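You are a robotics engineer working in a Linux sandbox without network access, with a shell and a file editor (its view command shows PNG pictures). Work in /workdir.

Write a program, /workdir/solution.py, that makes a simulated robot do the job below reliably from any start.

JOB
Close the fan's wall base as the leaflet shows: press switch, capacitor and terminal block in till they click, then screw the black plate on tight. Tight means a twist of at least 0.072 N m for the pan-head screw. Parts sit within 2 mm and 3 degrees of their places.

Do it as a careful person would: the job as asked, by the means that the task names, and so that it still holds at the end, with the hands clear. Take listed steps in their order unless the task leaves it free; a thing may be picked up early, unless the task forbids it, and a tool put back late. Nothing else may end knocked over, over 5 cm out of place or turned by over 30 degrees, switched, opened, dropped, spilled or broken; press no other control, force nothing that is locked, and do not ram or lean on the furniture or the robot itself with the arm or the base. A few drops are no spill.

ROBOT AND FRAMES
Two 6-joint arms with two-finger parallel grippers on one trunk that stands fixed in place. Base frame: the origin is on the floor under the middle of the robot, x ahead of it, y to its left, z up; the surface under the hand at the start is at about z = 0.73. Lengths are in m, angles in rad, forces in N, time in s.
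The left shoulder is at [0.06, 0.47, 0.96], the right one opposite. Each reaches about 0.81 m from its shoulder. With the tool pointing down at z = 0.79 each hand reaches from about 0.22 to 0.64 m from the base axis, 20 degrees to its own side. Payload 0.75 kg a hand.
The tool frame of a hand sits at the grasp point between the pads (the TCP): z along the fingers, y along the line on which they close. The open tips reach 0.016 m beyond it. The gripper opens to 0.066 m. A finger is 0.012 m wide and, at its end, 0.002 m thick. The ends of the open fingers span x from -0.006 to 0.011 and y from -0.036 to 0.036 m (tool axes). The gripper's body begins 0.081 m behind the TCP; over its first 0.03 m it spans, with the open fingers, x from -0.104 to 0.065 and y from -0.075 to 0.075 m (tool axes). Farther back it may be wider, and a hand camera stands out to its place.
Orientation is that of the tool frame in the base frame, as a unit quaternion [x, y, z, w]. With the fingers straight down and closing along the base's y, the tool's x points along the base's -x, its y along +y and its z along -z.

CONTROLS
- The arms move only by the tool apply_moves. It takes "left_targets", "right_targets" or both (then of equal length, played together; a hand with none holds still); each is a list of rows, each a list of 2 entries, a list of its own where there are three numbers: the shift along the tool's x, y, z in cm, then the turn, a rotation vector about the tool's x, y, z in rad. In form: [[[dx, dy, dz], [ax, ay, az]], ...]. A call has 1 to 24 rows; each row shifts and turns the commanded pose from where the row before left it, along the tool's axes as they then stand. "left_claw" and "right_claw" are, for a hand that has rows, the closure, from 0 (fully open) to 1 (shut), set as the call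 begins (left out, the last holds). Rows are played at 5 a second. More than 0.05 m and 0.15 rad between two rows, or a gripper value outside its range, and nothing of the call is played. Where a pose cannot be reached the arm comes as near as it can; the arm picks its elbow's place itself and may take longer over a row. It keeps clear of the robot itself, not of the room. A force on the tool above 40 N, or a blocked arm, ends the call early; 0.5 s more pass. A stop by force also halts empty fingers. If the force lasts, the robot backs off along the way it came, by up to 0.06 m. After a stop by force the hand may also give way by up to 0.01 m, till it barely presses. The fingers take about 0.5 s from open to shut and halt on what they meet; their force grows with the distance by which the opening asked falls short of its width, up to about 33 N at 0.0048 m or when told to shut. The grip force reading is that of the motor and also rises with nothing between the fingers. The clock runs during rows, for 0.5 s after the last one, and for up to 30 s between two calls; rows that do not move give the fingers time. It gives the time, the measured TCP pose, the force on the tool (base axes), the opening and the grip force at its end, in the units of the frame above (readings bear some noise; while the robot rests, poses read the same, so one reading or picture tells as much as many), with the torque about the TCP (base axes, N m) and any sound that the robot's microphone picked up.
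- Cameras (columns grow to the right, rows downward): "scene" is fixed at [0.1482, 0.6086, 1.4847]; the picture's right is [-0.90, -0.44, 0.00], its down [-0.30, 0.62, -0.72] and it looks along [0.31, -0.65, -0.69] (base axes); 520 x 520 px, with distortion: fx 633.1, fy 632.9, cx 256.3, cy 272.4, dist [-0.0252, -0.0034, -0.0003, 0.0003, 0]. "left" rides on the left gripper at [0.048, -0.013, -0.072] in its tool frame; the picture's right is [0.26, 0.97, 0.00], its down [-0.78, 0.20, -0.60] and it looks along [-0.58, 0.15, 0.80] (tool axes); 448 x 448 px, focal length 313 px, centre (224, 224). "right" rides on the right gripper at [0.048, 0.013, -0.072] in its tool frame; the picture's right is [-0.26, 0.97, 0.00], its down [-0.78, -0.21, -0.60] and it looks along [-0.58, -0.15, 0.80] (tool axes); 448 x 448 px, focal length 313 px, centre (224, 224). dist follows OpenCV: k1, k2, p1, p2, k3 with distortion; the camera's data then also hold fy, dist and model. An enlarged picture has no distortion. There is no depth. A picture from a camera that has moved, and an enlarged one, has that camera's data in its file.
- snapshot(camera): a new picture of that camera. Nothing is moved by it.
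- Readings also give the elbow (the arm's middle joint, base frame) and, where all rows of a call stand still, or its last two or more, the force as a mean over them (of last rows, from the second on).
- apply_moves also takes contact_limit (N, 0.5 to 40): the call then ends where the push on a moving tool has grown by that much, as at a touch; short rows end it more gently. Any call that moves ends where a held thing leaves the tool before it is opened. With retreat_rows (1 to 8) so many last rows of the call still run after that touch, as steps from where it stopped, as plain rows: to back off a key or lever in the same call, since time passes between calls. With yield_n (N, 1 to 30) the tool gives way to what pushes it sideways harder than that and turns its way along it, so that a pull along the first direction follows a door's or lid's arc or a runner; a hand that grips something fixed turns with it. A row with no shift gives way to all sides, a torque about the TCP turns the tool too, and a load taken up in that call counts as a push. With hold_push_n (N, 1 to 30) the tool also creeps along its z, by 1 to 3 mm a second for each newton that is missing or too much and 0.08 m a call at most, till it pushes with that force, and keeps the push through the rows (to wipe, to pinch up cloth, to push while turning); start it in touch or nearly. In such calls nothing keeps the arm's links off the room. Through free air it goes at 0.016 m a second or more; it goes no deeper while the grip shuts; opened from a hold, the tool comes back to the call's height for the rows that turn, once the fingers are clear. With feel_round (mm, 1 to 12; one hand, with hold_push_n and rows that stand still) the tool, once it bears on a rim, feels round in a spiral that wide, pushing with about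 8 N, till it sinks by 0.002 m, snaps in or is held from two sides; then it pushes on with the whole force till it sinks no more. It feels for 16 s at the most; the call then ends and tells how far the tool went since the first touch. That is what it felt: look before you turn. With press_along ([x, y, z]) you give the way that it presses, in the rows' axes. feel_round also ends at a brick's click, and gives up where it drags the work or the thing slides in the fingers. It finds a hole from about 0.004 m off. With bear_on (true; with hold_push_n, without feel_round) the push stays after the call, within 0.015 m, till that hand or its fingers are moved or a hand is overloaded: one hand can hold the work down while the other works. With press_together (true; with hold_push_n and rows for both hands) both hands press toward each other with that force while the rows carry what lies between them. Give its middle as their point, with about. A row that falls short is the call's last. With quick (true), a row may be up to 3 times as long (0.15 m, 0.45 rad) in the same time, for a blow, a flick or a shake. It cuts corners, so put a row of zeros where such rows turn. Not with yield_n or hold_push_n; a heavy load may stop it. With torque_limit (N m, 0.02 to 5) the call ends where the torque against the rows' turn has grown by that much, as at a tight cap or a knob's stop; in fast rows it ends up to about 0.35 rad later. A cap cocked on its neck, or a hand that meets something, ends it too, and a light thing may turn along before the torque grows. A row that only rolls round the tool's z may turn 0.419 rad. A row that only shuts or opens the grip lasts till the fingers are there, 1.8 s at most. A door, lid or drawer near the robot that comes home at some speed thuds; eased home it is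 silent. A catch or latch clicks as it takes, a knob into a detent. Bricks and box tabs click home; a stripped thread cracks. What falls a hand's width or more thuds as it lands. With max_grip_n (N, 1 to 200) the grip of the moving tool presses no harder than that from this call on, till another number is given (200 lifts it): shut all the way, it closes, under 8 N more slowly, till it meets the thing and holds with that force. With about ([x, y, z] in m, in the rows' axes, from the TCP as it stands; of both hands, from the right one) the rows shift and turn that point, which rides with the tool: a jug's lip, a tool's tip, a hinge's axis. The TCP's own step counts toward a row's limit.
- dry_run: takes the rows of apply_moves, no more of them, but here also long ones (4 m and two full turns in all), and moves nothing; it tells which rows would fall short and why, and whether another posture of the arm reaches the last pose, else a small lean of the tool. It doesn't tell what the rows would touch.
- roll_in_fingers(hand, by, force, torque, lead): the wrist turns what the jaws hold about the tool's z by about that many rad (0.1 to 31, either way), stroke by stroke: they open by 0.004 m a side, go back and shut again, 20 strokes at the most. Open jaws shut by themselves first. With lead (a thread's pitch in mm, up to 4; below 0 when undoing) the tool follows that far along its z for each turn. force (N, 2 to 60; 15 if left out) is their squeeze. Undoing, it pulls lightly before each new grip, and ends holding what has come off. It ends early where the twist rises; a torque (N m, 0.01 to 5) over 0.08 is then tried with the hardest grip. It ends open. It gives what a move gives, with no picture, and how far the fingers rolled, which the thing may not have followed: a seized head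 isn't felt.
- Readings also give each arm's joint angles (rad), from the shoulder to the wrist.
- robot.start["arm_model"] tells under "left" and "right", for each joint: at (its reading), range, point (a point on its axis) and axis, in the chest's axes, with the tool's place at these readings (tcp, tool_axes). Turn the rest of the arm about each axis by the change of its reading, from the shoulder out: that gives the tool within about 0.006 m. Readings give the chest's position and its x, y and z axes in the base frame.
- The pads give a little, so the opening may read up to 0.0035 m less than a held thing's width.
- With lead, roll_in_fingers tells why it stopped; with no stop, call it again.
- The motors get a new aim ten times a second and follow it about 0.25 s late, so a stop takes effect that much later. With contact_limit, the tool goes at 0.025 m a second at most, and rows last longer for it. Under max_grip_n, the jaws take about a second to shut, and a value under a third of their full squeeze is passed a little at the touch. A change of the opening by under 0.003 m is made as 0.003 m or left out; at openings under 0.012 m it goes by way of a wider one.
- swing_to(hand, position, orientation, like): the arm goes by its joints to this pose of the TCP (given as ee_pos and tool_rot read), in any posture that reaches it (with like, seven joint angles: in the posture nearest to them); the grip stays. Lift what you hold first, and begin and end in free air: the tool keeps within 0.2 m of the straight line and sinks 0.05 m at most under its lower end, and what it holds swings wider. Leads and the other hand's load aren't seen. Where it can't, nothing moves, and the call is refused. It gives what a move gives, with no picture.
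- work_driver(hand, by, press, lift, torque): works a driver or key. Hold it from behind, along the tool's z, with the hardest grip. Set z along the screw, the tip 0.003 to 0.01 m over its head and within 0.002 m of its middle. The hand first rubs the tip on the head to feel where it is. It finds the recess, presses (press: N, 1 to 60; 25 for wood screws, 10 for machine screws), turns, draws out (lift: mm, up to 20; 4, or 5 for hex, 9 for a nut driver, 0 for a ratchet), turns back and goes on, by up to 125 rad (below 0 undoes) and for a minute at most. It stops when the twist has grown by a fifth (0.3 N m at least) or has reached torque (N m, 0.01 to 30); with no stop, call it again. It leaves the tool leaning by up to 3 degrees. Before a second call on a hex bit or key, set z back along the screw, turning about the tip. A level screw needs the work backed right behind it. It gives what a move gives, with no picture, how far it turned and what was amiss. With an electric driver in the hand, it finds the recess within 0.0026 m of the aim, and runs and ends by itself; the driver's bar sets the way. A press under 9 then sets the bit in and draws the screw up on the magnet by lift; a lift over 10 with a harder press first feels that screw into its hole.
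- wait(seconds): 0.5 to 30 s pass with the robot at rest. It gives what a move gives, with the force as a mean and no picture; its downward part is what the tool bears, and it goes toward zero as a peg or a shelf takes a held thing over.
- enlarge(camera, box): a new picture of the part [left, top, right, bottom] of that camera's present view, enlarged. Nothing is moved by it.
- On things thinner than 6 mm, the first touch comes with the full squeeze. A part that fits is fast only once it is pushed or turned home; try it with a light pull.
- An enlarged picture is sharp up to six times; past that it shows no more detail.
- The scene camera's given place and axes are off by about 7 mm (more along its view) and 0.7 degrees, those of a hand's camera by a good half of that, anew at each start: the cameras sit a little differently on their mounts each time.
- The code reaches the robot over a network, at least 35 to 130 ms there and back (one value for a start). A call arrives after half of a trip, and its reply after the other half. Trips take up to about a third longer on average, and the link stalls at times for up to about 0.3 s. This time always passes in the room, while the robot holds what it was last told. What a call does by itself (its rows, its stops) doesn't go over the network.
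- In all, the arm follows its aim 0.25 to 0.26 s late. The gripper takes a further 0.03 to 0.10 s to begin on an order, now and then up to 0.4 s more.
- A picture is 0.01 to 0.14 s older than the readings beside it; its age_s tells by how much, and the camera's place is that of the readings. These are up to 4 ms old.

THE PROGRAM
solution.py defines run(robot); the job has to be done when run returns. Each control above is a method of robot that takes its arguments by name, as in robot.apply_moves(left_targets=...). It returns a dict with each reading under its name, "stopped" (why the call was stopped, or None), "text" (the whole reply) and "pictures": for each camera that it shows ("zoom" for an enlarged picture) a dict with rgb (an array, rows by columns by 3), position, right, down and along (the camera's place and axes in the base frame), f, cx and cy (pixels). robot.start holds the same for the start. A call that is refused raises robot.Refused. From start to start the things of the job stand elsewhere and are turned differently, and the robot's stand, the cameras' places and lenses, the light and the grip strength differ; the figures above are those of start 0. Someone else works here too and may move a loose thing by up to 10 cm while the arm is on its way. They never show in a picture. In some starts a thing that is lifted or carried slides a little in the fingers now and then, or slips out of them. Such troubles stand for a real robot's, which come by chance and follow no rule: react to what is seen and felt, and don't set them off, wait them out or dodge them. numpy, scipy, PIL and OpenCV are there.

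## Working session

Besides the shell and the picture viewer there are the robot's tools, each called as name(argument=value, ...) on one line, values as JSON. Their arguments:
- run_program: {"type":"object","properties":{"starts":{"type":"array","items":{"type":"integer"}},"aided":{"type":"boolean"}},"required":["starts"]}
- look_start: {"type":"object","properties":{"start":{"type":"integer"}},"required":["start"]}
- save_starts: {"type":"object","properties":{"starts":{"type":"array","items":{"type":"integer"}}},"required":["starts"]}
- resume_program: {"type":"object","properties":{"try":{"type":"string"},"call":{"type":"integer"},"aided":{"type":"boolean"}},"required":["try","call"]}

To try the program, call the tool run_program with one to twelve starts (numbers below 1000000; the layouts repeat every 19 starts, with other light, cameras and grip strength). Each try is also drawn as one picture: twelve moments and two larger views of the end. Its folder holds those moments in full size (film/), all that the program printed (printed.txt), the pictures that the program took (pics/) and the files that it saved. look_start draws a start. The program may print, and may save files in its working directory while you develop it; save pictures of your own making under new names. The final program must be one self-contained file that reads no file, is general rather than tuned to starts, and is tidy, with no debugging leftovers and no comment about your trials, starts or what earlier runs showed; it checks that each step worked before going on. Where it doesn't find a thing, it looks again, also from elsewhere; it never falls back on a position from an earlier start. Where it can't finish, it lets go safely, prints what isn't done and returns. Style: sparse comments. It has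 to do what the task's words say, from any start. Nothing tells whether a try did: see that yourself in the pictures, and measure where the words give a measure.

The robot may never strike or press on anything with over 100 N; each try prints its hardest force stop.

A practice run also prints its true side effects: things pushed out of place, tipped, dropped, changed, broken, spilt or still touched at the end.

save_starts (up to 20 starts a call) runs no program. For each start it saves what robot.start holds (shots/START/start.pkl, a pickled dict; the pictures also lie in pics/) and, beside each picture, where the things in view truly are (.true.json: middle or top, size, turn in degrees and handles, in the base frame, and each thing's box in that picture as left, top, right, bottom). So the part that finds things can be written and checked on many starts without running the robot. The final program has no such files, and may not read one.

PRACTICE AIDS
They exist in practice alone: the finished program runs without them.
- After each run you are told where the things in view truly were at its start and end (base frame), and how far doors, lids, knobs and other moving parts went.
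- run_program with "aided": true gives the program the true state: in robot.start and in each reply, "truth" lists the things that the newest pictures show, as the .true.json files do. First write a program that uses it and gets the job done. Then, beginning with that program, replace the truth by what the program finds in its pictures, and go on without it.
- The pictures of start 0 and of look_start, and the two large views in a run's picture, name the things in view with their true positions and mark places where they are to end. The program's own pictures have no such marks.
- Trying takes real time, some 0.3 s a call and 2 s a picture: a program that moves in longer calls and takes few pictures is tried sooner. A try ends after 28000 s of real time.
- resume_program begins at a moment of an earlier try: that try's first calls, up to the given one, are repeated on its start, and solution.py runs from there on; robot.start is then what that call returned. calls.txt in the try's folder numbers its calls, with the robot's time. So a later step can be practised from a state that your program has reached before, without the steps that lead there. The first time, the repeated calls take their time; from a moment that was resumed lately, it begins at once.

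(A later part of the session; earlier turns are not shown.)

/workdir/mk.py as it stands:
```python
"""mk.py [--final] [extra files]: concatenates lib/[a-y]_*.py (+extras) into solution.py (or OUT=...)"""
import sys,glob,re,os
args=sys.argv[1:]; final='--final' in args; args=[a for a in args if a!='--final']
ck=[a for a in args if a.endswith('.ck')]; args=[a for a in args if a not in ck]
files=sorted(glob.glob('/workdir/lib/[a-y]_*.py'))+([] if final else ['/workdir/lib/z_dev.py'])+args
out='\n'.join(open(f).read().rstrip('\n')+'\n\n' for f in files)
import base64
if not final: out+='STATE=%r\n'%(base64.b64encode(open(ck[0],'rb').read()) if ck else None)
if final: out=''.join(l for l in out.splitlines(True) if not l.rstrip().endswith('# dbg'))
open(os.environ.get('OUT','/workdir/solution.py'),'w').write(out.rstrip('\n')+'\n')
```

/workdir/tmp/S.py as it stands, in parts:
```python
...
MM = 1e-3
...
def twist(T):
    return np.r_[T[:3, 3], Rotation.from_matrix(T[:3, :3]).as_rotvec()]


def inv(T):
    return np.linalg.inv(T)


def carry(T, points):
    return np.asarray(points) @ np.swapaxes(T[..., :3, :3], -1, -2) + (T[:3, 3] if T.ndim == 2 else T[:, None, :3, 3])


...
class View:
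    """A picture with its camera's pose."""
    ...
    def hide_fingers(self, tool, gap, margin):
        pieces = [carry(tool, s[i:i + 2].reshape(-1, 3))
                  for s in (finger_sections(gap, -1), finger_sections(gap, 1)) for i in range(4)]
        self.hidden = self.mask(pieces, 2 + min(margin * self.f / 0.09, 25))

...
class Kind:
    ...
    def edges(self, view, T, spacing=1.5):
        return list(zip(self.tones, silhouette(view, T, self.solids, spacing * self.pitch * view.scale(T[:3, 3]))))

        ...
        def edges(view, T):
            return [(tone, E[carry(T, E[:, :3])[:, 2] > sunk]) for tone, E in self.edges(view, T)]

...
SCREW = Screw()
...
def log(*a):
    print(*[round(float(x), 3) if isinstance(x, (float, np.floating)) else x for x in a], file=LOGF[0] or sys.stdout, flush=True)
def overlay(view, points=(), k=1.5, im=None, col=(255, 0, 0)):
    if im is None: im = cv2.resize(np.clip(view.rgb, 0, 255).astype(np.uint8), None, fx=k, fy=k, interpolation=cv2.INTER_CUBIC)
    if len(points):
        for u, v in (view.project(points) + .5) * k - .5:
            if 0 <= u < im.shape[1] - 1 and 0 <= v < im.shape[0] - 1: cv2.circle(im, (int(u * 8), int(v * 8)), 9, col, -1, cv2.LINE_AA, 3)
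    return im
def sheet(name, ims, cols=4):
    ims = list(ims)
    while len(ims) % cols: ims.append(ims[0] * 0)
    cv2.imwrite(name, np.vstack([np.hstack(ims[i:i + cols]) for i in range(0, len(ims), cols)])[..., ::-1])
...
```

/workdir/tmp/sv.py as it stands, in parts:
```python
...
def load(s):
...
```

```bash
cd /workdir; awk '/=== STEP 10/{f=1} f' runs/054_start2/out.txt | grep -av "^register\|^notice" | cut -c1-200 | head -90; ls runs/054_start2 | head -40; cat tmp/kv.py
```

```text
=== STEP 10 fastening screw 4 call 1756 time 3090.0
TROUBLE fastening screw 4 : the screw is nowhere to be seen call 1954 
head [ 0.05  0.15 -3.2 ] share 0.47
head [-2.3   2.05 -0.66] share 0.42
head [ 1.2   2.14 -0.07] share 0.43
locate screw [476.32 125.88 797.39] [-0.06 -0.07 -1.  ] share 0.61 likeness 1.05 sure inf <screw 13mm tilt 0>
grounded 5.256 -3.215
plan screw direct -1.00 chosen 0.48 here 1.00 last 0.99 lean 40 [0.5  0.3  0.74 1.75 0.   0.  ]
pregrasp [-0.55 -0.28 -0.26] share 0.52
settle 3 off 1.0
grip 7.4 of 9.0 [-0.04 -0.41  1.11]
  [2297 apply_moves t=3758] stopped in row 4 (left hand): the held thing left the tool; the commanded pose is now the measured one
TROUBLE fastening screw 4 : a move was stopped: stopped in row 4 (left hand): the held thing left the tool; the commanded pose is now the measured one call 2298 
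head [ 0.01 -0.02 -3.14] share 0.47
head [-2.77  1.76 -0.28] share 0.43
head [2.75 3.27 3.35] share 0.18
locate screw [475.13 128.43 797.75] [-0.04 -0.07 -1.  ] share 0.67 likeness 0.92 sure inf <screw 13mm tilt 0>
grounded 4.854 -2.846
plan screw direct -1.00 chosen 0.48 here 1.00 last 0.99 lean 40 [0.5  0.3  0.74 1.75 0.   0.  ]
pregrasp [-0.48 -0.43 -0.26] share 0.57
settle 1 off 0.7
grip 7.4 of 9.0 [-0.07 -0.06  1.29]
  [2642 apply_moves t=4197] stopped in row 4 (left hand): the held thing left the tool; the commanded pose is now the measured one
TROUBLE fastening screw 4 : a move was stopped: stopped in row 4 (left hand): the held thing left the tool; the commanded pose is now the measured one call 2643 
head [-0.01  0.01 -3.31] share 0.47
head [-2.62  2.01 -0.13] share 0.42
head [1.1  2.27 0.09] share 0.43
TROUBLE fastening screw 4 : the screw is nowhere to be seen call 2977 
head [-0.24  0.11 -2.91] share 0.47
head [-3.22  1.96 -0.4 ] share 0.43
head [0.89 2.01 0.12] share 0.45
TROUBLE fastening screw 4 : the screw is nowhere to be seen call 3303 
head [ 0.06  0.05 -3.34] share 0.47
head [-2.66  2.28 -0.54] share 0.42
head [0.87 2.12 0.34] share 0.43
locate screw [474.9  128.52 798.24] [-0.04 -0.03 -1.  ] share 0.58 likeness 0.94 sure inf <screw 13mm tilt 0>
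grounded 2.741 -3.96
plan screw direct -1.00 chosen 0.48 here 1.00 last 0.99 lean 40 [0.5  0.3  0.74 1.75 0.   0.  ]
pregrasp [-0.4   0.47 -0.8 ] share 0.76
settle 1 off 0.3
grip 0.0 of 9.0 [-1.79 -4.06  1.76]
TROUBLE fastening screw 4 : the fingers did not close on the screw call 3630 
head [ 0.06  0.1  -3.29] share 0.47
head [-2.79  2.06 -0.49] share 0.43
head [ 0.56  1.17 -3.82] share 0.17
locate screw [475.19 127.58 797.55] [ 0.13  0.06 -0.99] share 0.58 likeness 1.17 sure inf <screw 12mm tilt 0>
grounded 8.142 -3.618
plan screw direct -1.00 chosen 0.48 here 1.00 last 0.99 lean 32 [0.5  0.3  0.74 1.75 0.   0.  ]
pregrasp [-0.95  0.14  0.14] share 0.41
settle 1 off 0.3
grip 7.4 of 9.0 [-0.28  0.06  0.7 ]
  [3696 apply_moves t=5576] stopped in row 6 (left hand): the held thing left the tool; the commanded pose is now the measured one
TROUBLE fastening screw 4 : a move was stopped: stopped in row 6 (left hand): the held thing left the tool; the commanded pose is now the measured one call 3697 
TROUBLE fastening screw 4 : the housing is nowhere to be seen call 3731 
=== FAILED 10 fastening screw 4 cpu 375 plate [416, 38, 803] y-93 t8; block [424, 99, 771] y86 t8; capacitor [420, 45, 780] y-94 t8; block [417, -9, 777] y-94 t8; screw [429, 393, 742] y-56 t78; screw
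twists {(-43, 92): np.float64(0.16714285714285715), (43, 92): np.float64(0.10571428571428572), (-22, -98): np.float64(0.09642857142857139)}
end 3736 5653.9
calls.txt
film
film.png
log.pkl
log00.pkl
log01.pkl
log02.pkl
log03.pkl
log04.pkl
log05.pkl
log06.pkl
log07.pkl
log08.pkl
log09.pkl
out.txt
pics
printed.txt
s01.ck
s02.ck
s03.ck
s04.ck
s05.ck
s06.ck
s07.ck
s08.ck
s09.ck
s10.ck
solution.py
"""kv.py run/log.pkl tag,tag [first n] -> out.png of kept views with their points"""
from S import *
ims=[]
for path in sys.argv[1].split(','):
  for d in pickle.load(open('/workdir/runs/'+path,'rb')):
    if d['tag'] in sys.argv[2].split(','):
        p=d['views'][-1]; v=View(p,p['pose']); v.rgb=255*(v.rgb/255)**.7
        pts=d.get('points',())
        if 'kind' in d and 'pose' in d: pts=carry(d['pose'],[k for k in (*PARTS,SCREW) if k.name==d['kind']][0].corners)
        im=overlay(v,pts[::2] if len(pts)>60 else pts,k=float(os.environ.get('K',.8))); cv2.putText(im,'%s %s'%(d['tag'],d.get('call','')),(5,18),0,.6,(255,255,0),2); ims.append(im)
if len(sys.argv)>3: ims=ims[int(sys.argv[3]):][:int(sys.argv[4])]
print(len(ims)); sheet('out.png',ims,int(os.environ.get('C',4)))
```

```bash
cd /workdir; OUT=tmp/S.py python mk.py >/dev/null; cd tmp; K=.8 C=4 python kv.py 055_start1/log.pkl pregrasp,hold,side 0 12
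```

```text
12
```

View /workdir/tmp/out.png

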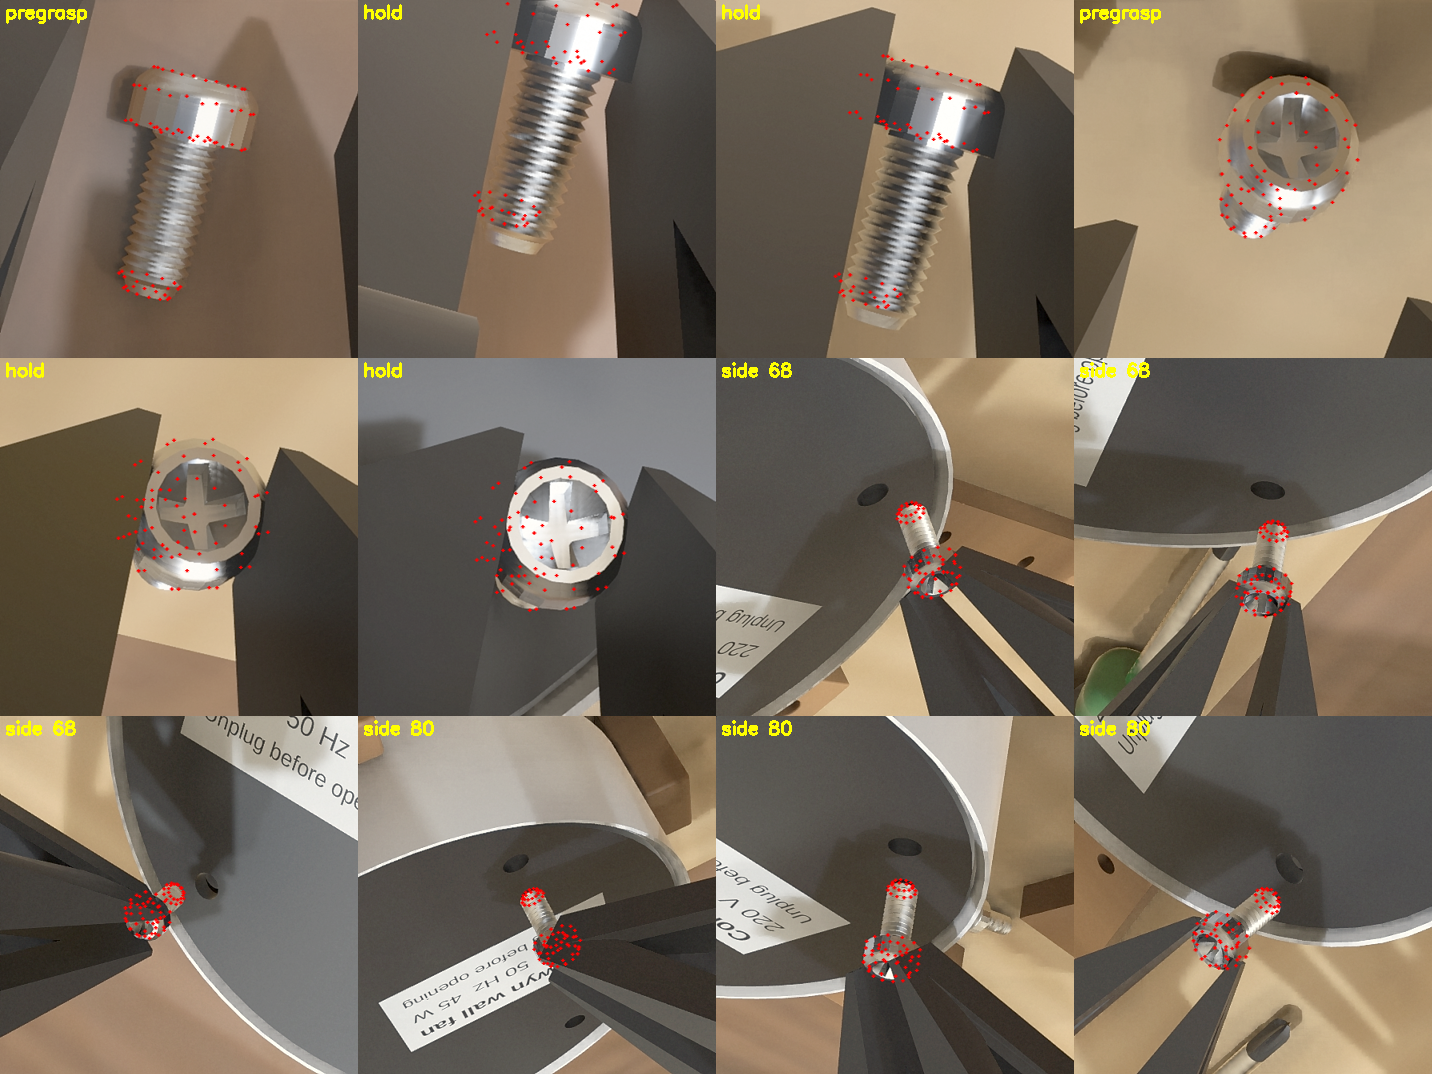

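```bash
cd /workdir; cat lib/c_vision.py lib/a_geom.py
```

```text
# Pictures

def sample(image, uv):
    flat = np.asarray(uv, np.float32).reshape(-1, 2)
    grid = np.vstack([flat, np.zeros((512 - len(flat) % 512, 2), np.float32)]).reshape(-1, 512, 2)
    values = cv2.remap(image, grid, None, cv2.INTER_LINEAR, borderMode=cv2.BORDER_REPLICATE)
    return values.reshape((-1,) + image.shape[2:])[:len(flat)].reshape(uv.shape[:-1] + image.shape[2:])


def blur(image, sigma):
    return cv2.GaussianBlur(image, (0, 0), sigma)


def finger_sections(gap, side):
    """Corners of a finger's cross-sections, from its tip to its root, in the tool's frame."""
    sections = ((15.4, -1.2, 8.6, 0, 2.4), (-25, -16, 16.8, 4, 19.8), (-42, -22, 21, 6, 27), (-50, -25, 27, 6.5, 29),
                (-58, -27, 28, 7, 30), (-81, -24, 22, 8, 32))
    return np.array([box((x0, x1), side * (np.array((y0, y1)) + gap / 2 / MM), (z,)) for z, x0, x1, y0, y1 in sections])


TONES = {
    "light": lambda r, g, b, level: (b / level) ** 1.3,
    "dark": lambda r, g, b, level: -((r + g + b) / 3 / level) ** 1.3,
    "grey": lambda r, g, b, level: np.clip(np.log((b + 12) / (r + 12)), -0.45, -0.05) * 2.5,
    "yellow": lambda r, g, b, level: (r + g - 2.8 * b) / 2 / level,
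    "blue": lambda r, g, b, level: (b - r) / level,
    "any": lambda r, g, b, level: np.log(np.dstack([r + 20, b + 20, ((b + 15) / (r + 15)) ** 1.5])) * 0.6,
}


class View:
    """A picture with its camera's pose."""

    def __init__(self, picture, pose, white=1.0):
        self.rgb = picture["rgb"].astype(np.float32) / white
        self.size = len(self.rgb)
        self.f = picture["f"]
        self.centre = np.array([picture["cx"], picture["cy"]]) - 0.5
        self.pose = pose
        self.hidden = np.zeros(self.rgb.shape[:2], np.uint8)
        self.tones = {}

    def tone(self, name):
        if name not in self.tones:
            self.tones[name] = TONES[name](*cv2.split(blur(self.rgb, 0.8)), blur(self.rgb.mean(2), 9) + 15)
        return self.tones[name]

    def detail(self, points):
        """How sharply the picture changes at some points."""
        if "detail" not in self.tones:
            scale = self.scale(points.mean(0)) * MM
            slope = np.gradient(blur(self.tone("any"), 0.2 * scale), axis=(0, 1))
            self.tones["detail"] = blur(np.minimum(np.sqrt(np.square(slope).sum((0, 3))) * scale, 0.5), 0.7 * scale)
        return sample(self.tones["detail"], self.project(points))

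    def local(self, points):
        return (points - self.pose[:3, 3]) @ self.pose[:3, :3]

    def project(self, points):
        v = self.local(points)
        return self.centre + self.f * v[..., :2] / np.maximum(v[..., 2:], 0.004)

    def scale(self, point):
        """Pixels per metre at a point."""
        return self.f / max(self.local(point)[2], 0.01)

    def rays(self, uv):
        v = (np.asarray(uv) - self.centre) / self.f
        return np.concatenate([v, np.ones(v.shape[:-1] + (1,))], -1) @ self.pose[:3, :3].T

    def on_level(self, uv, z):
        rays = self.rays(uv)
        return self.pose[:3, 3] + rays * (z - self.pose[2, 3]) / np.minimum(rays[..., 2:], -1e-3)

    def mask(self, solids, grow=0):
        mask = np.zeros_like(self.hidden)
        for corners in solids:
            uv = np.clip(self.project(corners), -2e4, 2e4)
            cv2.fillConvexPoly(mask, cv2.convexHull(np.round(uv * 8).astype(np.int32)), 1, shift=3)
        if grow >= 1:
            mask = cv2.dilate(mask, cv2.getStructuringElement(cv2.MORPH_ELLIPSE, (2 * int(grow) + 1,) * 2))
        return mask

    def coloured(self, solids, low, high):
        """The share of the solids' pixels whose ratio of blue to red lies in a range."""
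        r, _, b = self.rgb[self.mask(solids) > self.hidden].T + 5
        return ((b > low * r) & (b < high * r)).sum() / (len(r) + 20)

    def hide_fingers(self, tool, gap, margin):
        pieces = [carry(tool, s[i:i + 2].reshape(-1, 3))
                  for s in (finger_sections(gap, -1), finger_sections(gap, 1)) for i in range(4)]
        self.hidden = self.mask(pieces, 2 + min(margin * self.f / 0.09, 25))

    def shows(self, uv, border=1):
        inside = (uv.min(-1) >= border) & (uv.max(-1) < self.size - 1 - border)
        u = np.clip(uv, 0, self.size - 1).astype(int)
        return inside & (self.hidden[u[..., 1], u[..., 0]] == 0)

    def find_edges(self, points, tangents, tone, reach):
        """Where, across each edge, the tone rises most toward its left; with normals and strengths."""
        uv = self.project(points)
        along = unit(self.project(points + 1e-4 * tangents) - uv)
        normal = np.c_[along[:, 1], -along[:, 0]]
        steps = np.linspace(-reach - 1, reach + 1, int(min(4 * reach, 40)) + 5)
        across = uv[:, None] + normal[:, None] * steps[:, None]
        profile = sum(sample(self.tone(tone), across + k * along[:, None]) for k in (-1.2, 0, 1.2)) / 3
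        spacing = steps[1] - steps[0]
        rise, steps = (profile[:, 2:] - profile[:, :-2]) / (2 * spacing), steps[1:-1]
        rise = norm(rise) if rise.ndim == 3 else rise
        peaks = (rise[:, 1:-1] >= rise[:, 2:]) & (rise[:, 1:-1] >= rise[:, :-2])
        k = np.argmax(peaks * rise[:, 1:-1] * np.exp(-0.5 * (steps[1:-1] / reach) ** 2), 1) + 1
        i = np.arange(len(k))
        a, b, c = rise[i, k - 1], rise[i, k], rise[i, k + 1]
        offset = steps[k] + spacing * np.clip(0.5 * (a - c) / np.minimum(a - 2 * b + c, -1e-9), -1, 1)
        found = uv + normal * offset[:, None]
        return found, normal, b * peaks[i, k - 1] * self.shows(found)


def fit(edges, views, T, spread, reaches, guess=None, floor=0.025):
    """Fit a model's pose to the edges in some views.

    edges(view, T) lists (tone, points and tangents in the model's frame); spread is the covariance of T, as a twist
    in that frame; reaches are the search widths in m. Gives the pose, its information and the share of edges met.
    """
    first, prior = T, np.linalg.inv(spread)
    T = T if guess is None else guess
    information, share = np.zeros((6, 6)), 0.0
    for reach in reaches:
        matches, total = [], 0
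        for view in views:
            for tone, E in edges(view, T):
                E = E[view.shows(view.project(carry(T, E[:, :3])), 3)]
                if len(E):
                    points = carry(T, E[:, :3])
                    pixels = max(1.5, reach * view.scale(points.mean(0)))
                    found, normal, strength = view.find_edges(points, E[:, 3:] @ T[:3, :3].T, tone, pixels)
                    ok = strength > floor
                    matches.append((view, E[ok, :3], found[ok], normal[ok], pixels))
                    total += len(E)
        if total < 8:
            return T, np.zeros((6, 6)), 0.0
        for _ in range(3):
            information, gradient, met = np.zeros((6, 6)), np.zeros(6), 0
            for view, P, found, normal, pixels in matches:
                v = view.local(carry(T, P))
                miss = ((view.centre + view.f * v[:, :2] / v[:, 2:] - found) * normal).sum(1)
                pull = np.c_[normal, -(normal * v[:, :2]).sum(1) / v[:, 2]] * view.f / v[:, 2:]
                pull = pull @ view.pose[:3, :3].T @ T[:3, :3]
                J = np.c_[pull, np.cross(P, pull)]
                weight = 1 / (1 + (3 * miss / pixels) ** 2) ** 1.5 / (0.5 * pixels) ** 2
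                information += J.T @ (J * weight[:, None])
                gradient += J.T @ (miss * weight)
                met += (abs(miss) < 0.6 * pixels).sum()
            T = T @ from_twist(-np.linalg.solve(information + prior, gradient + prior @ twist(inv(first) @ T)))
        share = met / total
    return T, information, share


def spread_of(shift, turn):
    return np.diag(np.r_[np.ones(3) * shift, np.ones(3) * turn] ** 2)


def spread_along(T, axes, sigmas):
    """The spread of a pose, given along the axes of another frame."""
    R = block_diag(*[T[:3, :3].T @ axes[:3, :3]] * 2)
    return R @ np.diag(sigmas) ** 2 @ R.T


def finger_edges(gap):
    edges = []
    for side in (-1, 1):
        corners = np.array([(16.8, 19.7, -25), (8.8, 2.9, 14.2), (7.6, -0.1, 15.35), (-0.2, -0.1, 15.4),
                            (-1.85, 0.1, 13.6), (-23.2, 6.13, -45)])
        corners = (corners + Y * gap / 2 / MM) * (1, side, 1)
        E = np.vstack([line(corners[0], corners[1], 24), line(corners[2], corners[3], 12), line(corners[4], corners[5], 36)])
        edges.append(E if side > 0 else reverse(E))
    return np.vstack(edges)


def match_fingers(view, edges):
    """The shift of the tool under which its fingers' outline lies best on a view's edges."""
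    tone = blur(view.tone("dark"), 1.5)
    steps = np.arange(-9, 9.1, 0.9) * MM
    shifts = np.array(list(itertools.product(steps, repeat=3)))
    uv = view.project(edges[::2, :3] + shifts[:, None])
    along = unit(view.project(edges[::2, :3] + 1e-4 * edges[::2, 3:]) - view.project(edges[::2, :3]))
    normal = 2 * np.c_[along[:, 1], -along[:, 0]]
    rise = np.clip(sample(tone, uv + normal) - sample(tone, uv - normal), -0.3, 0.3)
    return frame(shifts[np.argmax((rise * view.shows(uv)).sum(1))])


def silhouette(view, T, solids, spacing=5):
    """Each convex solid's share of the outline of their union, as edges in the model's frame."""
    hulls = []
    for corners in solids:
        uv = view.project(carry(T, corners))
        order = cv2.convexHull(uv.astype(np.float32), clockwise=True, returnPoints=False)[:, 0]
        hulls.append((corners[order], uv[order]))
    edges = []
    for i, (corners, uv) in enumerate(hulls):
        run = np.r_[0, np.cumsum(norm(np.roll(uv, -1, 0) - uv))]
        at = np.arange(spacing / 2, min(run[-1], 4000), spacing)
        k = np.searchsorted(run, at) - 1
        side = (np.roll(corners, -1, 0) - corners)[k]
        points = corners[k] + side * ((at - run[k]) / (run[k + 1] - run[k]))[:, None]
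        seen, keep = view.project(carry(T, points)), np.ones(len(at), bool)
        for _, other in hulls[:i] + hulls[i + 1:]:
            along = unit(np.roll(other, -1, 0) - other)
            keep &= ((seen[:, None] - other) * np.c_[along[:, 1], -along[:, 0]]).sum(-1).min(1) < -1
        edges.append(np.c_[points, unit(side)][keep])
    return edges


def overhead(view, centre, half, pitch):
    """Pixels of a view under a level square grid: rows run along y, columns along x."""
    steps = np.arange(-half, half + pitch / 2, pitch)
    points = np.stack(np.broadcast_arrays(steps[None], steps[:, None], 0.0), -1) + centre
    return points, view.project(points)


def match_level(view, solids, tone, poses, top, window, pitch=2 * MM):
    """Slide each pose level through a window; gives the one whose outline lies best on edges, and its score."""
    best, half, n = (0.0, poses[0]), window + 0.17, int(window / pitch)
    for z in {round(T[2, 3], 4) for T in poses}:
        centre = np.r_[poses[0][:2, 3], z + top]
        points, uv = overhead(view, centre, half, pitch)
        image = blur(sample(view.tone(tone), uv), 1.2)
        seen = cv2.erode(view.shows(uv).astype(np.uint8), np.ones((5, 5)))
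        slope = np.stack(np.gradient(image)[::-1], -1) * seen[..., None]
        slope /= norm(slope)[..., None] + 0.04
        for T in (T for T in poses if round(T[2, 3], 4) == z):
            E = np.vstack(silhouette(view, T, solids, 8 * MM * view.scale(centre)))
            a, b = (view.on_level(view.project(carry(T, E[:, :3] + k * E[:, 3:])), centre[2]) for k in (0, MM))
            cells = np.clip(np.round((a - points[0, 0])[:, :2] / pitch), n, len(image) - n - 1).astype(int)
            inward = unit(np.cross(Z, b - a))[:, :2].astype(np.float32)
            score = sum(slope[v - n:v + n + 1, u - n:u + n + 1] @ w for (u, v), w in zip(cells, inward)) / len(E)
            v, u = np.unravel_index(score.argmax(), score.shape)
            if score.max() > best[0]:
                best = score.max(), moved(T, np.array([u - n, v - n, 0]) * pitch)
    return best[1], best[0]


def edge_maps(view, tone, centre, pitch, half):
    """How plainly the tone rises in each of 16 directions, on a grid of pixels round a point."""
    step = pitch * view.scale(centre)
    uv = view.project(centre) + step * np.dstack(np.meshgrid(*[np.arange(-half, half + 1)] * 2))
    image = np.atleast_3d(sample(blur(view.tone(tone), 0.6 * step), uv))
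    slope = np.stack(np.gradient(image, axis=(0, 1))[::-1], -1)
    size, seen = np.sqrt((slope ** 2).sum((2, 3))), cv2.erode(view.shows(uv).astype(np.uint8), np.ones((3, 3)))
    maps = []
    for a in np.arange(16) * np.pi / 8:
        rise = slope @ heading(a)[:2]
        rise = norm(rise) if image.shape[2] > 1 else np.maximum(rise[..., 0], 0)
        plain = np.where(seen, (rise / (size + 1e-6)) ** 6 * size / (size + 0.05), 0.3)
        maps.append(blur(plain.astype(np.float32), 0.7))
    return maps


def match(views, edges, poses, size, window, pitch):
    """Shift each pose through a window; gives the scores and the poses that lie best on the views' edges, best first."""
    centre, n = poses[0][:3, 3], int(norm(np.array(window)) / pitch) + 1
    half = n + int(size / pitch)
    shifts = np.stack(np.meshgrid(*[np.arange(-w, w + 1e-6, 1.5 * pitch) for w in window]), -1).reshape(-1, 3)
    totals = np.zeros((len(poses), len(shifts)), np.float32)
    for view in views:
        maps, origin, step = {}, view.project(centre), pitch * view.scale(centre)
        column, row = np.clip(np.round((view.project(centre + shifts) - origin) / step) + n, 0, 2 * n).astype(int).T
        for T, total in zip(poses, totals):
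            score, count = np.zeros((2 * n + 1,) * 2, np.float32), 0
            for tone, E in edges(view, T):
                if tone not in maps:
                    maps[tone] = edge_maps(view, tone, centre, pitch, half)
                a, b = (view.project(carry(T, E[:, :3] + k * E[:, 3:])) for k in (0, 1e-4))
                ways = np.round(np.arctan2(a[:, 0] - b[:, 0], b[:, 1] - a[:, 1]) * 8 / np.pi).astype(int)
                for (u, v), way in zip(np.clip(np.round((a - origin) / step) + half, n, 2 * half - n).astype(int), ways):
                    score += maps[tone][way % 16][v - n:v + n + 1, u - n:u + n + 1]
                count += len(E)
            total += cv2.dilate(score, np.ones((3, 3)))[row, column] / (count + 4) / len(views)
    best = [(total.max(), moved(T, shifts[total.argmax()])) for T, total in zip(poses, totals)]
    return sorted(best, key=lambda item: -item[0])


def peaks(response, floor, apart):
    """Pixels where a response is at its highest, the strongest first."""
    v, u = np.nonzero((response > floor) & (response == cv2.dilate(response, np.ones((int(apart) | 1,) * 2))))
    return np.c_[u, v][np.argsort(-response[v, u])]


def blobs(view, tone, sigma, covered):
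    """Pixels where a tone stands out from its surroundings."""
    image, seen = view.tone(tone), (1 - (view.hidden | covered)).astype(np.float32)
    near, far = (blur(image * seen, s) / (blur(seen, s) + 0.01) for s in (sigma, 2.5 * sigma))
    return peaks((near - far) * (blur(seen, sigma) > 0.6), 0.08, 3 * sigma)


def specks(view, sigma, covered):
    """Pixels where something small and grey glitters."""
    down, right = np.gradient(view.tone("any"), axis=(0, 1))
    weight = cv2.erode(1 - (view.hidden | covered), np.ones((5, 5))) / (np.sqrt((down ** 2 + right ** 2).sum(2)) + 0.05)
    a, b, c = (blur((u * v).sum(2) * weight, sigma) for u, v in ((down, down), (down, right), (right, right)))
    grey = blur(view.tone("grey"), 0.7 * sigma) - blur(view.tone("grey"), 3 * sigma)
    return peaks(((a + c) / 2 - np.hypot((a - c) / 2, b)) * np.clip(0.3 + 4 * grey, 0.05, 1), 0.012, 5 * sigma)
"""Closes the fan's wall base: three parts pressed in, the plate laid on and screwed tight."""
import itertools
import re

import cv2
import numpy as np
from scipy.linalg import block_diag
from scipy.spatial.transform import Rotation

MM = 1e-3
DEG = np.pi / 180
X, Y, Z = np.eye(3)
TABLE = 0.73


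class Trouble(Exception):
    """A step that did not work."""


class OutOfReach(Trouble):
    """An arm cannot get to a place."""


# Geometry

def rot(v):
    return cv2.Rodrigues(np.asarray(v, float))[0]


def frame(p=(0, 0, 0), R=np.eye(3)):
    T = np.eye(4)
    T[:3, :3], T[:3, 3] = R, p
    return T


def flat_frame(x, y, yaw=0.0, z=TABLE):
    return frame((x, y, z), rot(Z * yaw))


def from_twist(x):
    return frame(x[:3], rot(x[3:]))


def twist(T):
    return np.r_[T[:3, 3], Rotation.from_matrix(T[:3, :3]).as_rotvec()]


def inv(T):
    return np.linalg.inv(T)


def carry(T, points):
    return np.asarray(points) @ np.swapaxes(T[..., :3, :3], -1, -2) + (T[:3, 3] if T.ndim == 2 else T[:, None, :3, 3])


def moved(T, by):
    T = T.copy()
    T[..., :3, 3] += by
    return T


def blend(A, B, share):
    return A @ from_twist(twist(inv(A) @ B) * share)


def yaw_of(T):
    return np.arctan2(T[1, 0], T[0, 0])


def norm(v):
    return np.linalg.norm(v, axis=-1)


def unit(v):
    return v / (norm(v)[..., None] + 1e-12)


def angle(a, b):
    return np.arccos(np.clip((unit(a) * unit(b)).sum(-1), -1, 1))


def wrap(a):
    return (a + np.pi) % (2 * np.pi) - np.pi


def heading(a):
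    return np.array([np.cos(a), np.sin(a), 0.0])


def box(xs, ys, zs):
    """Corners of a box given in mm."""
    return np.array(list(itertools.product(xs, ys, zs))) * MM


def drum(radius, zs, x=0, y=0, n=24):
    """Corners of an upright cylinder given in mm."""
    a = np.arange(n) * 2 * np.pi / n
    return np.vstack([np.c_[x + radius * np.cos(a), y + radius * np.sin(a), np.full(n, z)] for z in zs]) * MM


def line(a, b, n):
    """Points and tangents along a straight edge given in mm."""
    a, b = np.array(a) * MM, np.array(b) * MM
    return np.c_[a + (b - a) * ((np.arange(n) + 0.5) / n)[:, None], np.tile(unit(b - a), (n, 1))]


def arc(centre, radius, n, start=0.0, end=2 * np.pi):
    a = start + (end - start) * (np.arange(n) + 0.5) / n
    return np.c_[(centre + radius * np.c_[np.cos(a), np.sin(a), 0 * a]) * MM, -np.sin(a), np.cos(a), 0 * a]


def outline(corners, n):
    return np.vstack([line(a, b, n) for a, b in zip(corners, np.roll(corners, -1, 0))])


def oblong(x, y, z, half_x, half_y, n):
    return outline([(x + a * half_x, y + b * half_y, z) for a, b in ((1, -1), (1, 1), (-1, 1), (-1, -1))], n)


def reverse(edges):
    return edges * [1, 1, 1, -1, -1, -1]
```

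```bash
cd /workdir/tmp; cat > t62.py <<'E'
from S import *
ims=[]
D=[d for d in pickle.load(open('/workdir/runs/055_start1/log.pkl','rb')) if d['tag']=='hold']
for d in D:
    p=d['views'][-1]; v=View(p,p['pose'],d['white']); v.hide_fingers(d['tool'],d['gap'],.7*MM)
    print(p['f'],p['cx'],p['cy'],p['rgb'].shape, twist(inv(d['tool'])@d['pose'])*1000, twist(inv(d['tool'])@p['pose'])[:3]*1000)
    E=np.vstack([e for _,e in SCREW.edges(v,d['pose'])])
    v.rgb[v.hidden>0]*=np.array([.6,1,1.6])
    ims.append(overlay(v,carry(d['pose'],E[:,:3]),k=1))
sheet('out.png',ims,4)
E
python t62.py
```

```text
1844.0 194.5 383.2 (448, 448, 3) [   -4.65    -0.1     19.93 -1005.89   943.51 -1351.89] [ 43.19 -14.74 -69.14]
1844.0 200.4 477.5 (448, 448, 3) [   -4.56    -0.17    19.14  -966.46   883.14 -1364.02] [ 43.19 -14.74 -69.14]
1844.0 176.8 530.5 (448, 448, 3) [    2.12    -1.05    15.83 -1922.46  1923.63  -520.1 ] [ 43.19 -14.74 -69.14]
1844.0 182.7 554.1 (448, 448, 3) [    1.22    -1.12    16.81 -1905.02  1906.6   -548.83] [ 43.19 -14.74 -69.14]
```

View /workdir/tmp/out.png

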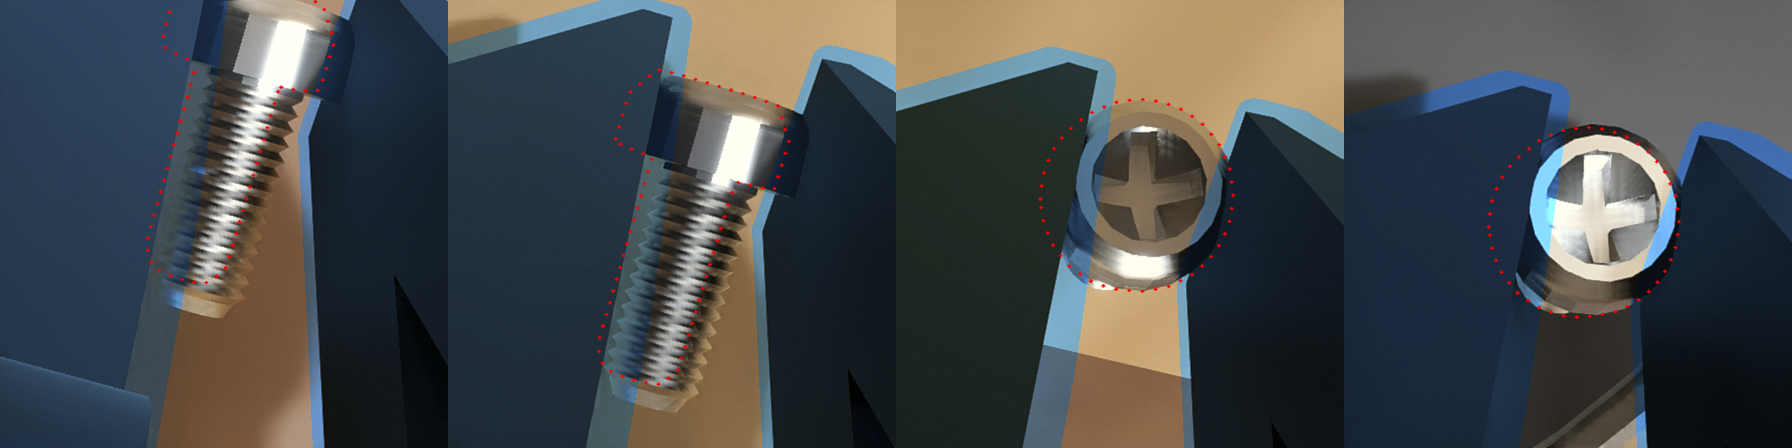

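```bash
cd /workdir; head -20 runs/055_start1/out.txt | cut -c1-200; sed -n 527,548p runs/055_start1/calls.txt | cut -c1-420
```

```text
locate screw [564.15 180.95 733.49] [ 0.21 -0.96  0.21] share 0.69 likeness 1.20 sure inf <screw 5mm tilt 78>
grounded 0.043 -0.309
plan screw direct -1.00 chosen 0.48 here 0.97 last 1.00 lean 37 [0.48 0.3  0.74 1.36 0.   0.  ]
pregrasp [ 0.52  0.45 -0.4 ] share 0.77
settle 8 off 1.6
grip 7.8 of 9.0 [-2.08 -4.38  1.56]
hold doubtful 0.31
hold [-0.32  9.02  1.03] [ 0.32 -0.1   9.05] share 1.00 gap 7.8
hold [-0.23 -3.64  0.99] [ 0.09 -0.07 -0.79] share 0.91 gap 7.8
bring slack 0.53 ends 8.7 rest 22.0
settle 1 off 0.2
locate screw [480.03 302.39 743.17] [-0.01 -0.98  0.19] share 0.61 likeness 1.41 sure inf <screw 5mm tilt 78>
grounded 1.019 0.37
plan screw direct 0.96 chosen 0.96 here 1.00 last 1.00 lean 38 None
pregrasp [-0.73 -1.56  0.38] share 0.88
settle 1 off 0.8
grip 7.8 of 9.0 [ 0.67 -0.93  0.26]
hold doubtful 0.50
hold [0.11 9.59 0.22] [ 2.43 -1.05 -2.38] share 0.94 gap 7.8
checkpoint held call 54 time 999.0
527 916.2 s apply_moves
528 916.4 s enlarge
529 921.5 s apply_moves
530 921.7 s enlarge
531 927.2 s apply_moves
532 928.6 s apply_moves
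533 928.8 s enlarge
534 930.9 s swing_to
535 934.6 s apply_moves
536 936.0 s apply_moves
537 936.2 s enlarge
538 937.4 s wait
539 938.8 s apply_moves
540 940.1 s apply_moves
541 941.1 s apply_moves
542 942.8 s apply_moves
543 944.0 s apply_moves
544 945.1 s apply_moves
545 946.2 s apply_moves
546 947.4 s apply_moves
547 948.7 s apply_moves
548 950.0 s apply_moves
```

```bash
cd /workdir; awk '/=== STEP 7/{f=1} /=== STEP 8/{f=0} f' runs/054_start2/out.txt | grep -av "^register\|^notice\|^settle\|^head\|^hole" | cut -c1-190 | head -120; grep -a "=== STEP" runs/054_start2/out.txt
```

```text
=== STEP 7 fastening screw 1 call 600 time 1114.7
locate screw [489.71 262.58 742.54] [0.9  0.39 0.21] share 0.76 likeness 1.52 sure inf <screw 8mm tilt 78>
grounded 0.155 -0.24
plan screw direct 0.95 chosen 0.95 here 1.00 last 1.00 lean 29 None
pregrasp [1.1  0.99 0.37] share 0.91
grip 7.8 of 9.0 [ 0.64 -0.19 -0.32]
hold [ 0.25 -0.47  0.49] [ 0.12 -0.3   0.07] share 0.95 gap 7.8
hold [-0.24  0.63 -0.57] [-0.72  0.06  1.05] share 0.86 gap 7.8
bring slack 0.58 ends 3.5 rest 29.1
side [-2.5  -2.09 10.49] believed [-0.58 -1.13 11.68] [-0.04 -0.04  1.  ] share 0.61
   dip 1.2 [-0.12 -0.25 -2.4 ]
   dip 3.5 [-0.21 -0.02 -2.77]
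   dip 6.5 [ 0.33 -0.37 -1.89]
   dip 6.5 [-0.04 -0.29  0.09]
in [-0.19 -1.02 -6.27] [ 0.04  0.29 -6.59] [0.01 0.13 0.99] share 0.35
floor left 1.488 head over it 4.633 1.673 2.85
stroke 5.70 height 4.81 like 0.00 stalls 0 [] [(0.792, 97.0, 0)]
   at [-0.57  0.47  5.04]
   grip 7.2 [-0.54  0.4   4.73]
stroke 5.70 height 3.98 like -0.02 stalls 0 [] [(0.791, 129.0, 0)]
   at [-0.21  0.91  4.36]
   grip 7.8 [-0.93  0.82  3.52]
stroke 5.70 height 3.61 like -0.02 stalls 0 [] [(0.79, 167.0, 0)]
   at [-0.46  0.85  3.58]
   grip 7.4 [-0.33  0.55  3.21]
stroke 5.70 height 2.71 like 0.04 stalls 0 [] [(0.79, -159.0, 0)]
   at [-0.24  0.13  2.77]
   grip 7.4 [-0.31  0.19  2.63]
stroke 5.70 height 1.80 like 0.03 stalls 0 [] [(0.789, -126.0, 0)]
   at [-0.61  0.65  3.09]
   grip 7.4 [-0.92  0.38  2.9 ]
stroke 1.14 height 1.62 like 0.01 stalls 0 [] [(0.788, -90.0, 0)]
   at [-0.86 -0.28  2.38]
   grip 7.2 [-0.91 -1.25  2.69]
stroke 1.14 height 1.48 like 0.24 stalls 0 [] [(0.788, -154.0, 0)]
   at [-0.3  -0.91  2.54]
   grip 7.4 [-0.5  -0.71  2.69]
stroke 1.14 height 1.31 like 0.08 stalls 0 [] [(0.788, 141.0, 0)]
   at [-0.35 -0.04  2.11]
   grip 7.4 [-0.26 -0.79  2.4 ]
stroke 1.14 height 1.17 like 0.16 stalls 0 [] [(0.788, 76.0, 0)]
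   at [-0.12 -0.79  2.22]
   grip 7.6 [ 0.05 -0.72  2.11]
stroke 1.14 height 1.04 like 0.23 stalls 0 [] [(0.788, 10.0, 0)]
   at [-0.27 -0.99  1.86]
   grip 7.4 [-0.14 -1.3   1.76]
stroke 1.14 height 0.91 like 0.22 stalls 0 [] [(0.787, -54.0, 0)]
   at [-1.05 -0.39  1.21]
   grip 7.4 [-0.02 -0.78  1.03]
stroke 1.14 height 0.58 like 0.09 stalls 0 [] [(0.787, -119.0, 0)]
   at [-0.19 -0.79  1.71]
   grip 7.4 [ 0.04 -1.16  1.61]
stroke 0.79 height 0.69 like 0.13 stalls 0 [] [(0.787, 177.0, 0)]
   at [-1.45 -0.41  1.22]
   grip 7.4 [-1.07 -0.44  1.55]
stroke 1.14 height 0.41 like 0.08 stalls 0 [] [(0.787, 134.0, 0)]
   at [-0.59 -0.92  1.35]
   grip 7.4 [-0.22 -0.95  1.35]
stroke 0.79 height 0.27 like 0.05 stalls 0 [] [(0.787, 92.0, 0)]
   at [-1.57 -0.81  0.73]
   grip 7.4 [-2.39 -0.15  1.01]
stroke 0.79 height 0.30 like 0.79 stalls 1 [] [(0.787, 86.0, 0)]
   at [-1.75 -0.58  1.17]
   grip 7.4 [-0.49  0.25  1.5 ]
stroke 0.79 height 0.54 like 0.87 stalls 2 [np.float64(0.10214285714285716)] [(0.787, 84.0, 0)]
   at [-1.59 -1.47  1.35]
   grip 7.2 [-1.29 -0.42  1.69]
stroke 0.79 height 0.26 like 0.96 stalls 3 [np.float64(0.10214285714285716), np.float64(0.13214285714285717)] [(0.787, 83.0, 0)]
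   at [-1.52 -0.53  0.64]
   grip 7.4 [-1.4   0.1   1.12]
stroke 0.79 height 0.40 like 0.88 stalls 4 [np.float64(0.10214285714285716), np.float64(0.13214285714285717), np.float64(0.15214285714285714)] [(0.787, 81.0, 0)]
   at [-1.32 -1.39  1.07]
   grip 7.8 [-1.35 -0.41  1.13]
stroke 0.79 height 0.35 like 0.93 stalls 5 [np.float64(0.10214285714285716), np.float64(0.13214285714285717), np.float64(0.15214285714285714), np.float64(0.14714285714285713)] [(0.787, 80.0,
   at [-1.95 -1.11  0.65]
   grip 7.8 [-2.16 -0.08  0.86]
stroke 0.79 height 0.37 like 0.85 stalls 6 [np.float64(0.10214285714285716), np.float64(0.13214285714285717), np.float64(0.15214285714285714), np.float64(0.14714285714285713), np.float64(0.1
=== DONE 7 fastening screw 1 cpu 7 plate [420, 40, 796] y-94 t0; block [424, 100, 763] y86 t0; capacitor [421, 46, 773] y-94 t2; block [417, -9, 771] y-94 t0; screw [429, 393, 742] y-56 t78;
checkpoint s08 call 826 time 1547.7
=== STEP 0 calibrating call 0 time 0
=== STEP 1 bringing the board near call 50 time 108.5
=== STEP 2 finding the parts call 91 time 188.2
=== STEP 3 pressing in the switch call 204 time 273.1
=== STEP 4 pressing in the capacitor call 296 time 470.3
=== STEP 5 pressing in the terminal block call 349 time 581.7
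=== STEP 6 laying the plate on call 439 time 760.0
=== STEP 7 fastening screw 1 call 600 time 1114.7
=== STEP 8 fastening screw 2 call 826 time 1547.7
=== STEP 9 fastening screw 3 call 1288 time 2308.9
=== STEP 10 fastening screw 4 call 1756 time 3090.0
```

```bash
cd /workdir; for s in 0 1 2 3 4 5 6 7 8 9; do echo "## $s"; grep -a "=== DONE [56]" runs/054_start$s/out.txt | cut -c1-330 | tail -1; done; grep -a "^press\|^lean\|heard\|=== STEP" runs/054_start2/out.txt | head -50 | cut -c1-150; grep -a "^press\|^lean\|heard\|=== STEP" runs/054_start9/out.txt | head -90 | cut -c1-150
```

```text
## 0
=== DONE 6 laying the plate on cpu 2 plate [417, 39, 796] y-93 t0; block [420, 99, 763] y87 t0; capacitor [417, 44, 772] y86 t2; block [415, -10, 771] y87 t0; screw [460, 316, 742] y5 t78; screw [446, 404, 742] y-88 t78; screw [300, 231, 733] y-61 t78; screw [518, 276, 742] y45 t76; housing [417, 27, 769] y-93 t0
## 1
=== DONE 6 laying the plate on cpu 2 plate [399, 42, 796] y-93 t0; block [402, 103, 763] y86 t0; capacitor [399, 48, 772] y88 t0; block [396, -6, 771] y87 t0; screw [562, 209, 733] y-100 t78; screw [561, 185, 733] y154 t78; screw [431, 228, 742] y140 t78; screw [448, 340, 742] y87 t78; housing [399, 32, 769] y-93 t0
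## 2
=== DONE 6 laying the plate on cpu 5 plate [420, 39, 796] y-93 t0; block [423, 100, 763] y87 t0; capacitor [420, 46, 773] y-93 t3; block [417, -9, 771] y-94 t0; screw [429, 392, 742] y-56 t78; screw [458, 281, 742] y63 t78; screw [482, 263, 742] y-105 t78; screw [320, 84, 733] y93 t78; housing [420, 28, 769] y-93 t0
## 3
## 4
## 5
## 6
## 7
## 8
## 9
=== DONE 6 laying the plate on cpu 2 plate [419, 29, 796] y-94 t0; block [422, 89, 763] y87 t0; capacitor [419, 35, 772] y86 t1; block [415, -19, 771] y-94 t0; screw [366, 202, 742] y147 t78; screw [300, 234, 738] y138 t180; screw [461, 292, 742] y129 t78; screw [425, 383, 742] y154 t78; housing [418, 18, 769] y-94 t0
=== STEP 0 calibrating call 0 time 0
=== STEP 1 bringing the board near call 50 time 108.5
=== STEP 2 finding the parts call 91 time 188.2
=== STEP 3 pressing in the switch call 204 time 273.1
lean [-0.86 60.57 36.32]
lean [-0.89 60.51 36.13]
lean [-0.78 60.14 34.22]
press 4 [-0.18  0.08  1.64] [-1.9, 1.7, 9.6]
press 8 [-0.11  0.19  1.46] [-1.0, 1.8, 13.2]
press 12 [-0.18  0.52  1.53] [-6.3, 4.6, 13.5]
  [294 apply_moves t=467] heard: snap
press 16 [-0.11  0.18  1.16] [0.1, -0.3, 17.2]
=== STEP 4 pressing in the capacitor call 296 time 470.3
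lean [-0.66  5.7  33.15]
press 4 [0.98 0.37 4.84] [0.4, 0.1, 10.7]
press 8 [1.07 0.29 4.12] [-0.4, 1.8, 12.9]
  [347 apply_moves t=578] heard: snap
press 12 [1.03 1.32 1.34] [-1.7, 3.7, 13.6]
=== STEP 5 pressing in the terminal block call 349 time 581.7
lean [ -0.45 -47.64  30.38]
press 4 [-1.07  0.78  2.23] [-0.4, -0.8, 6.1]
press 8 [-1.03  0.84  2.08] [-3.9, 3.5, 9.3]
press 12 [-0.74  0.86  2.04] [6.5, -7.4, 13.4]
press 16 [-0.9   1.11  1.81] [3.6, -3.8, 14.1]
press 20 [-1.45  1.52  1.39] [-3.9, 4.7, 16.1]
  [437 apply_moves t=755] heard: snap
press 24 [-1.22  1.17  0.96] [-4.5, 5.9, 17.9]
=== STEP 6 laying the plate on call 439 time 760.0
=== STEP 7 fastening screw 1 call 600 time 1114.7
=== STEP 8 fastening screw 2 call 826 time 1547.7
=== STEP 9 fastening screw 3 call 1288 time 2308.9
=== STEP 10 fastening screw 4 call 1756 time 3090.0
=== STEP 0 calibrating call 0 time 0
=== STEP 1 bringing the board near call 50 time 105.2
=== STEP 2 finding the parts call 91 time 181.1
=== STEP 3 pressing in the switch call 224 time 275.3
lean [-2.23 61.28 35.95]
lean [-1.75 60.98 35.19]
lean [-3.09 61.75 31.19]
press 4 [-0.07 -0.02  1.09] [2.2, -2.8, 7.3]
press 8 [0.08 0.08 1.05] [-0.5, 0.9, 10.4]
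press 12 [-0.04  0.39  0.94] [-3.3, 3.0, 12.0]
press 16 [-0.09  0.38  0.77] [-3.5, 3.9, 15.3]
press 20 [-0.11  0.45  0.72] [-3.5, 2.8, 17.5]
  [285 apply_moves t=409] heard: snap
press 24 [ 0.27  0.28 -0.29] [2.3, -3.0, 19.3]
=== STEP 4 pressing in the capacitor call 287 time 412.8
lean [-0.21  5.53 33.34]
press 4 [ 0.66 -0.67  5.12] [1.5, -2.2, 9.9]
press 8 [ 0.6  -1.04  3.64] [-2.6, 2.5, 10.8]
press 12 [ 0.49 -1.32  3.24] [-0.4, -0.2, 12.9]
press 16 [ 0.8  -1.29  3.3 ] [4.6, -5.8, 16.4]
press 20 [ 0.6  -0.54  2.54] [1.1, -2.9, 17.5]
  [420 apply_moves t=673] heard: snap
press 24 [ 0.9   0.37 -0.24] [4.4, -7.3, 16.7]
=== STEP 5 pressing in the terminal block call 422 time 676.9
lean [ -0.19 -45.55  31.94]
press 4 [0.83 0.8  5.48] [-0.5, 2.0, 8.5]
press 8 [0.97 0.73 5.27] [-6.0, 6.2, 10.5]
press 12 [0.99 0.74 5.13] [-4.7, 4.6, 13.9]
press 16 [1.1  0.62 5.01] [1.3, -1.8, 17.5]
press 20 [1.22 0.56 4.94] [5.5, -6.0, 19.6]
press 24 [1.18 0.67 4.86] [-0.4, 0.3, 23.5]
press 28 [1.43 0.5  4.71] [6.0, -7.8, 26.7]
press 32 [0.94 0.72 4.61] [-6.6, 8.1, 25.8]
press 36 [1.16 0.58 4.48] [3.6, -5.1, 29.1]
press 40 [1.09 0.6  4.5 ] [0.6, -1.1, 31.8]
press 44 [1.14 0.72 4.38] [-4.0, 2.9, 35.0]
press 48 [1.19 0.57 4.23] [3.1, -4.1, 38.2]
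lean [ -0.34 -46.07  34.5 ]
lean [ -0.23 -46.1   34.51]
lean [ -0.2  -46.21  34.33]
press 4 [ 0.09 -0.35  5.04] [3.5, -3.6, 11.9]
press 8 [ 0.04 -0.39  5.02] [-3.1, 3.4, 12.8]
press 12 [ 0.12 -0.46  4.95] [2.9, -2.0, 16.5]
press 16 [ 0.19 -0.4   4.85] [-3.0, 5.0, 17.5]
press 20 [ 0.18 -0.4   4.75] [-0.1, 0.5, 18.3]
press 24 [ 0.28 -0.49  4.68] [5.6, -6.8, 23.8]
press 28 [ 0.19 -0.34  4.57] [-6.0, 6.4, 23.4]
press 32 [ 0.06 -0.41  4.48] [-2.4, 4.0, 27.2]
press 36 [ 0.19 -0.44  4.38] [2.3, -3.9, 31.1]
press 40 [ 0.14 -0.35  4.39] [-7.8, 9.6, 30.0]
lean [ -0.29 -48.23  29.42]
press 4 [0.57 2.15 1.43] [-3.4, 4.1, 8.2]
press 8 [0.89 1.9  1.19] [0.1, 0.7, 11.2]
press 12 [0.68 2.21 0.6 ] [4.7, -5.5, 14.3]
  [643 apply_moves t=1095] heard: snap
press 16 [0.57 2.07 0.29] [-3.5, 5.4, 15.7]
=== STEP 6 laying the plate on call 645 time 1098.5
=== STEP 7 fastening screw 1 call 694 time 1208.5
```

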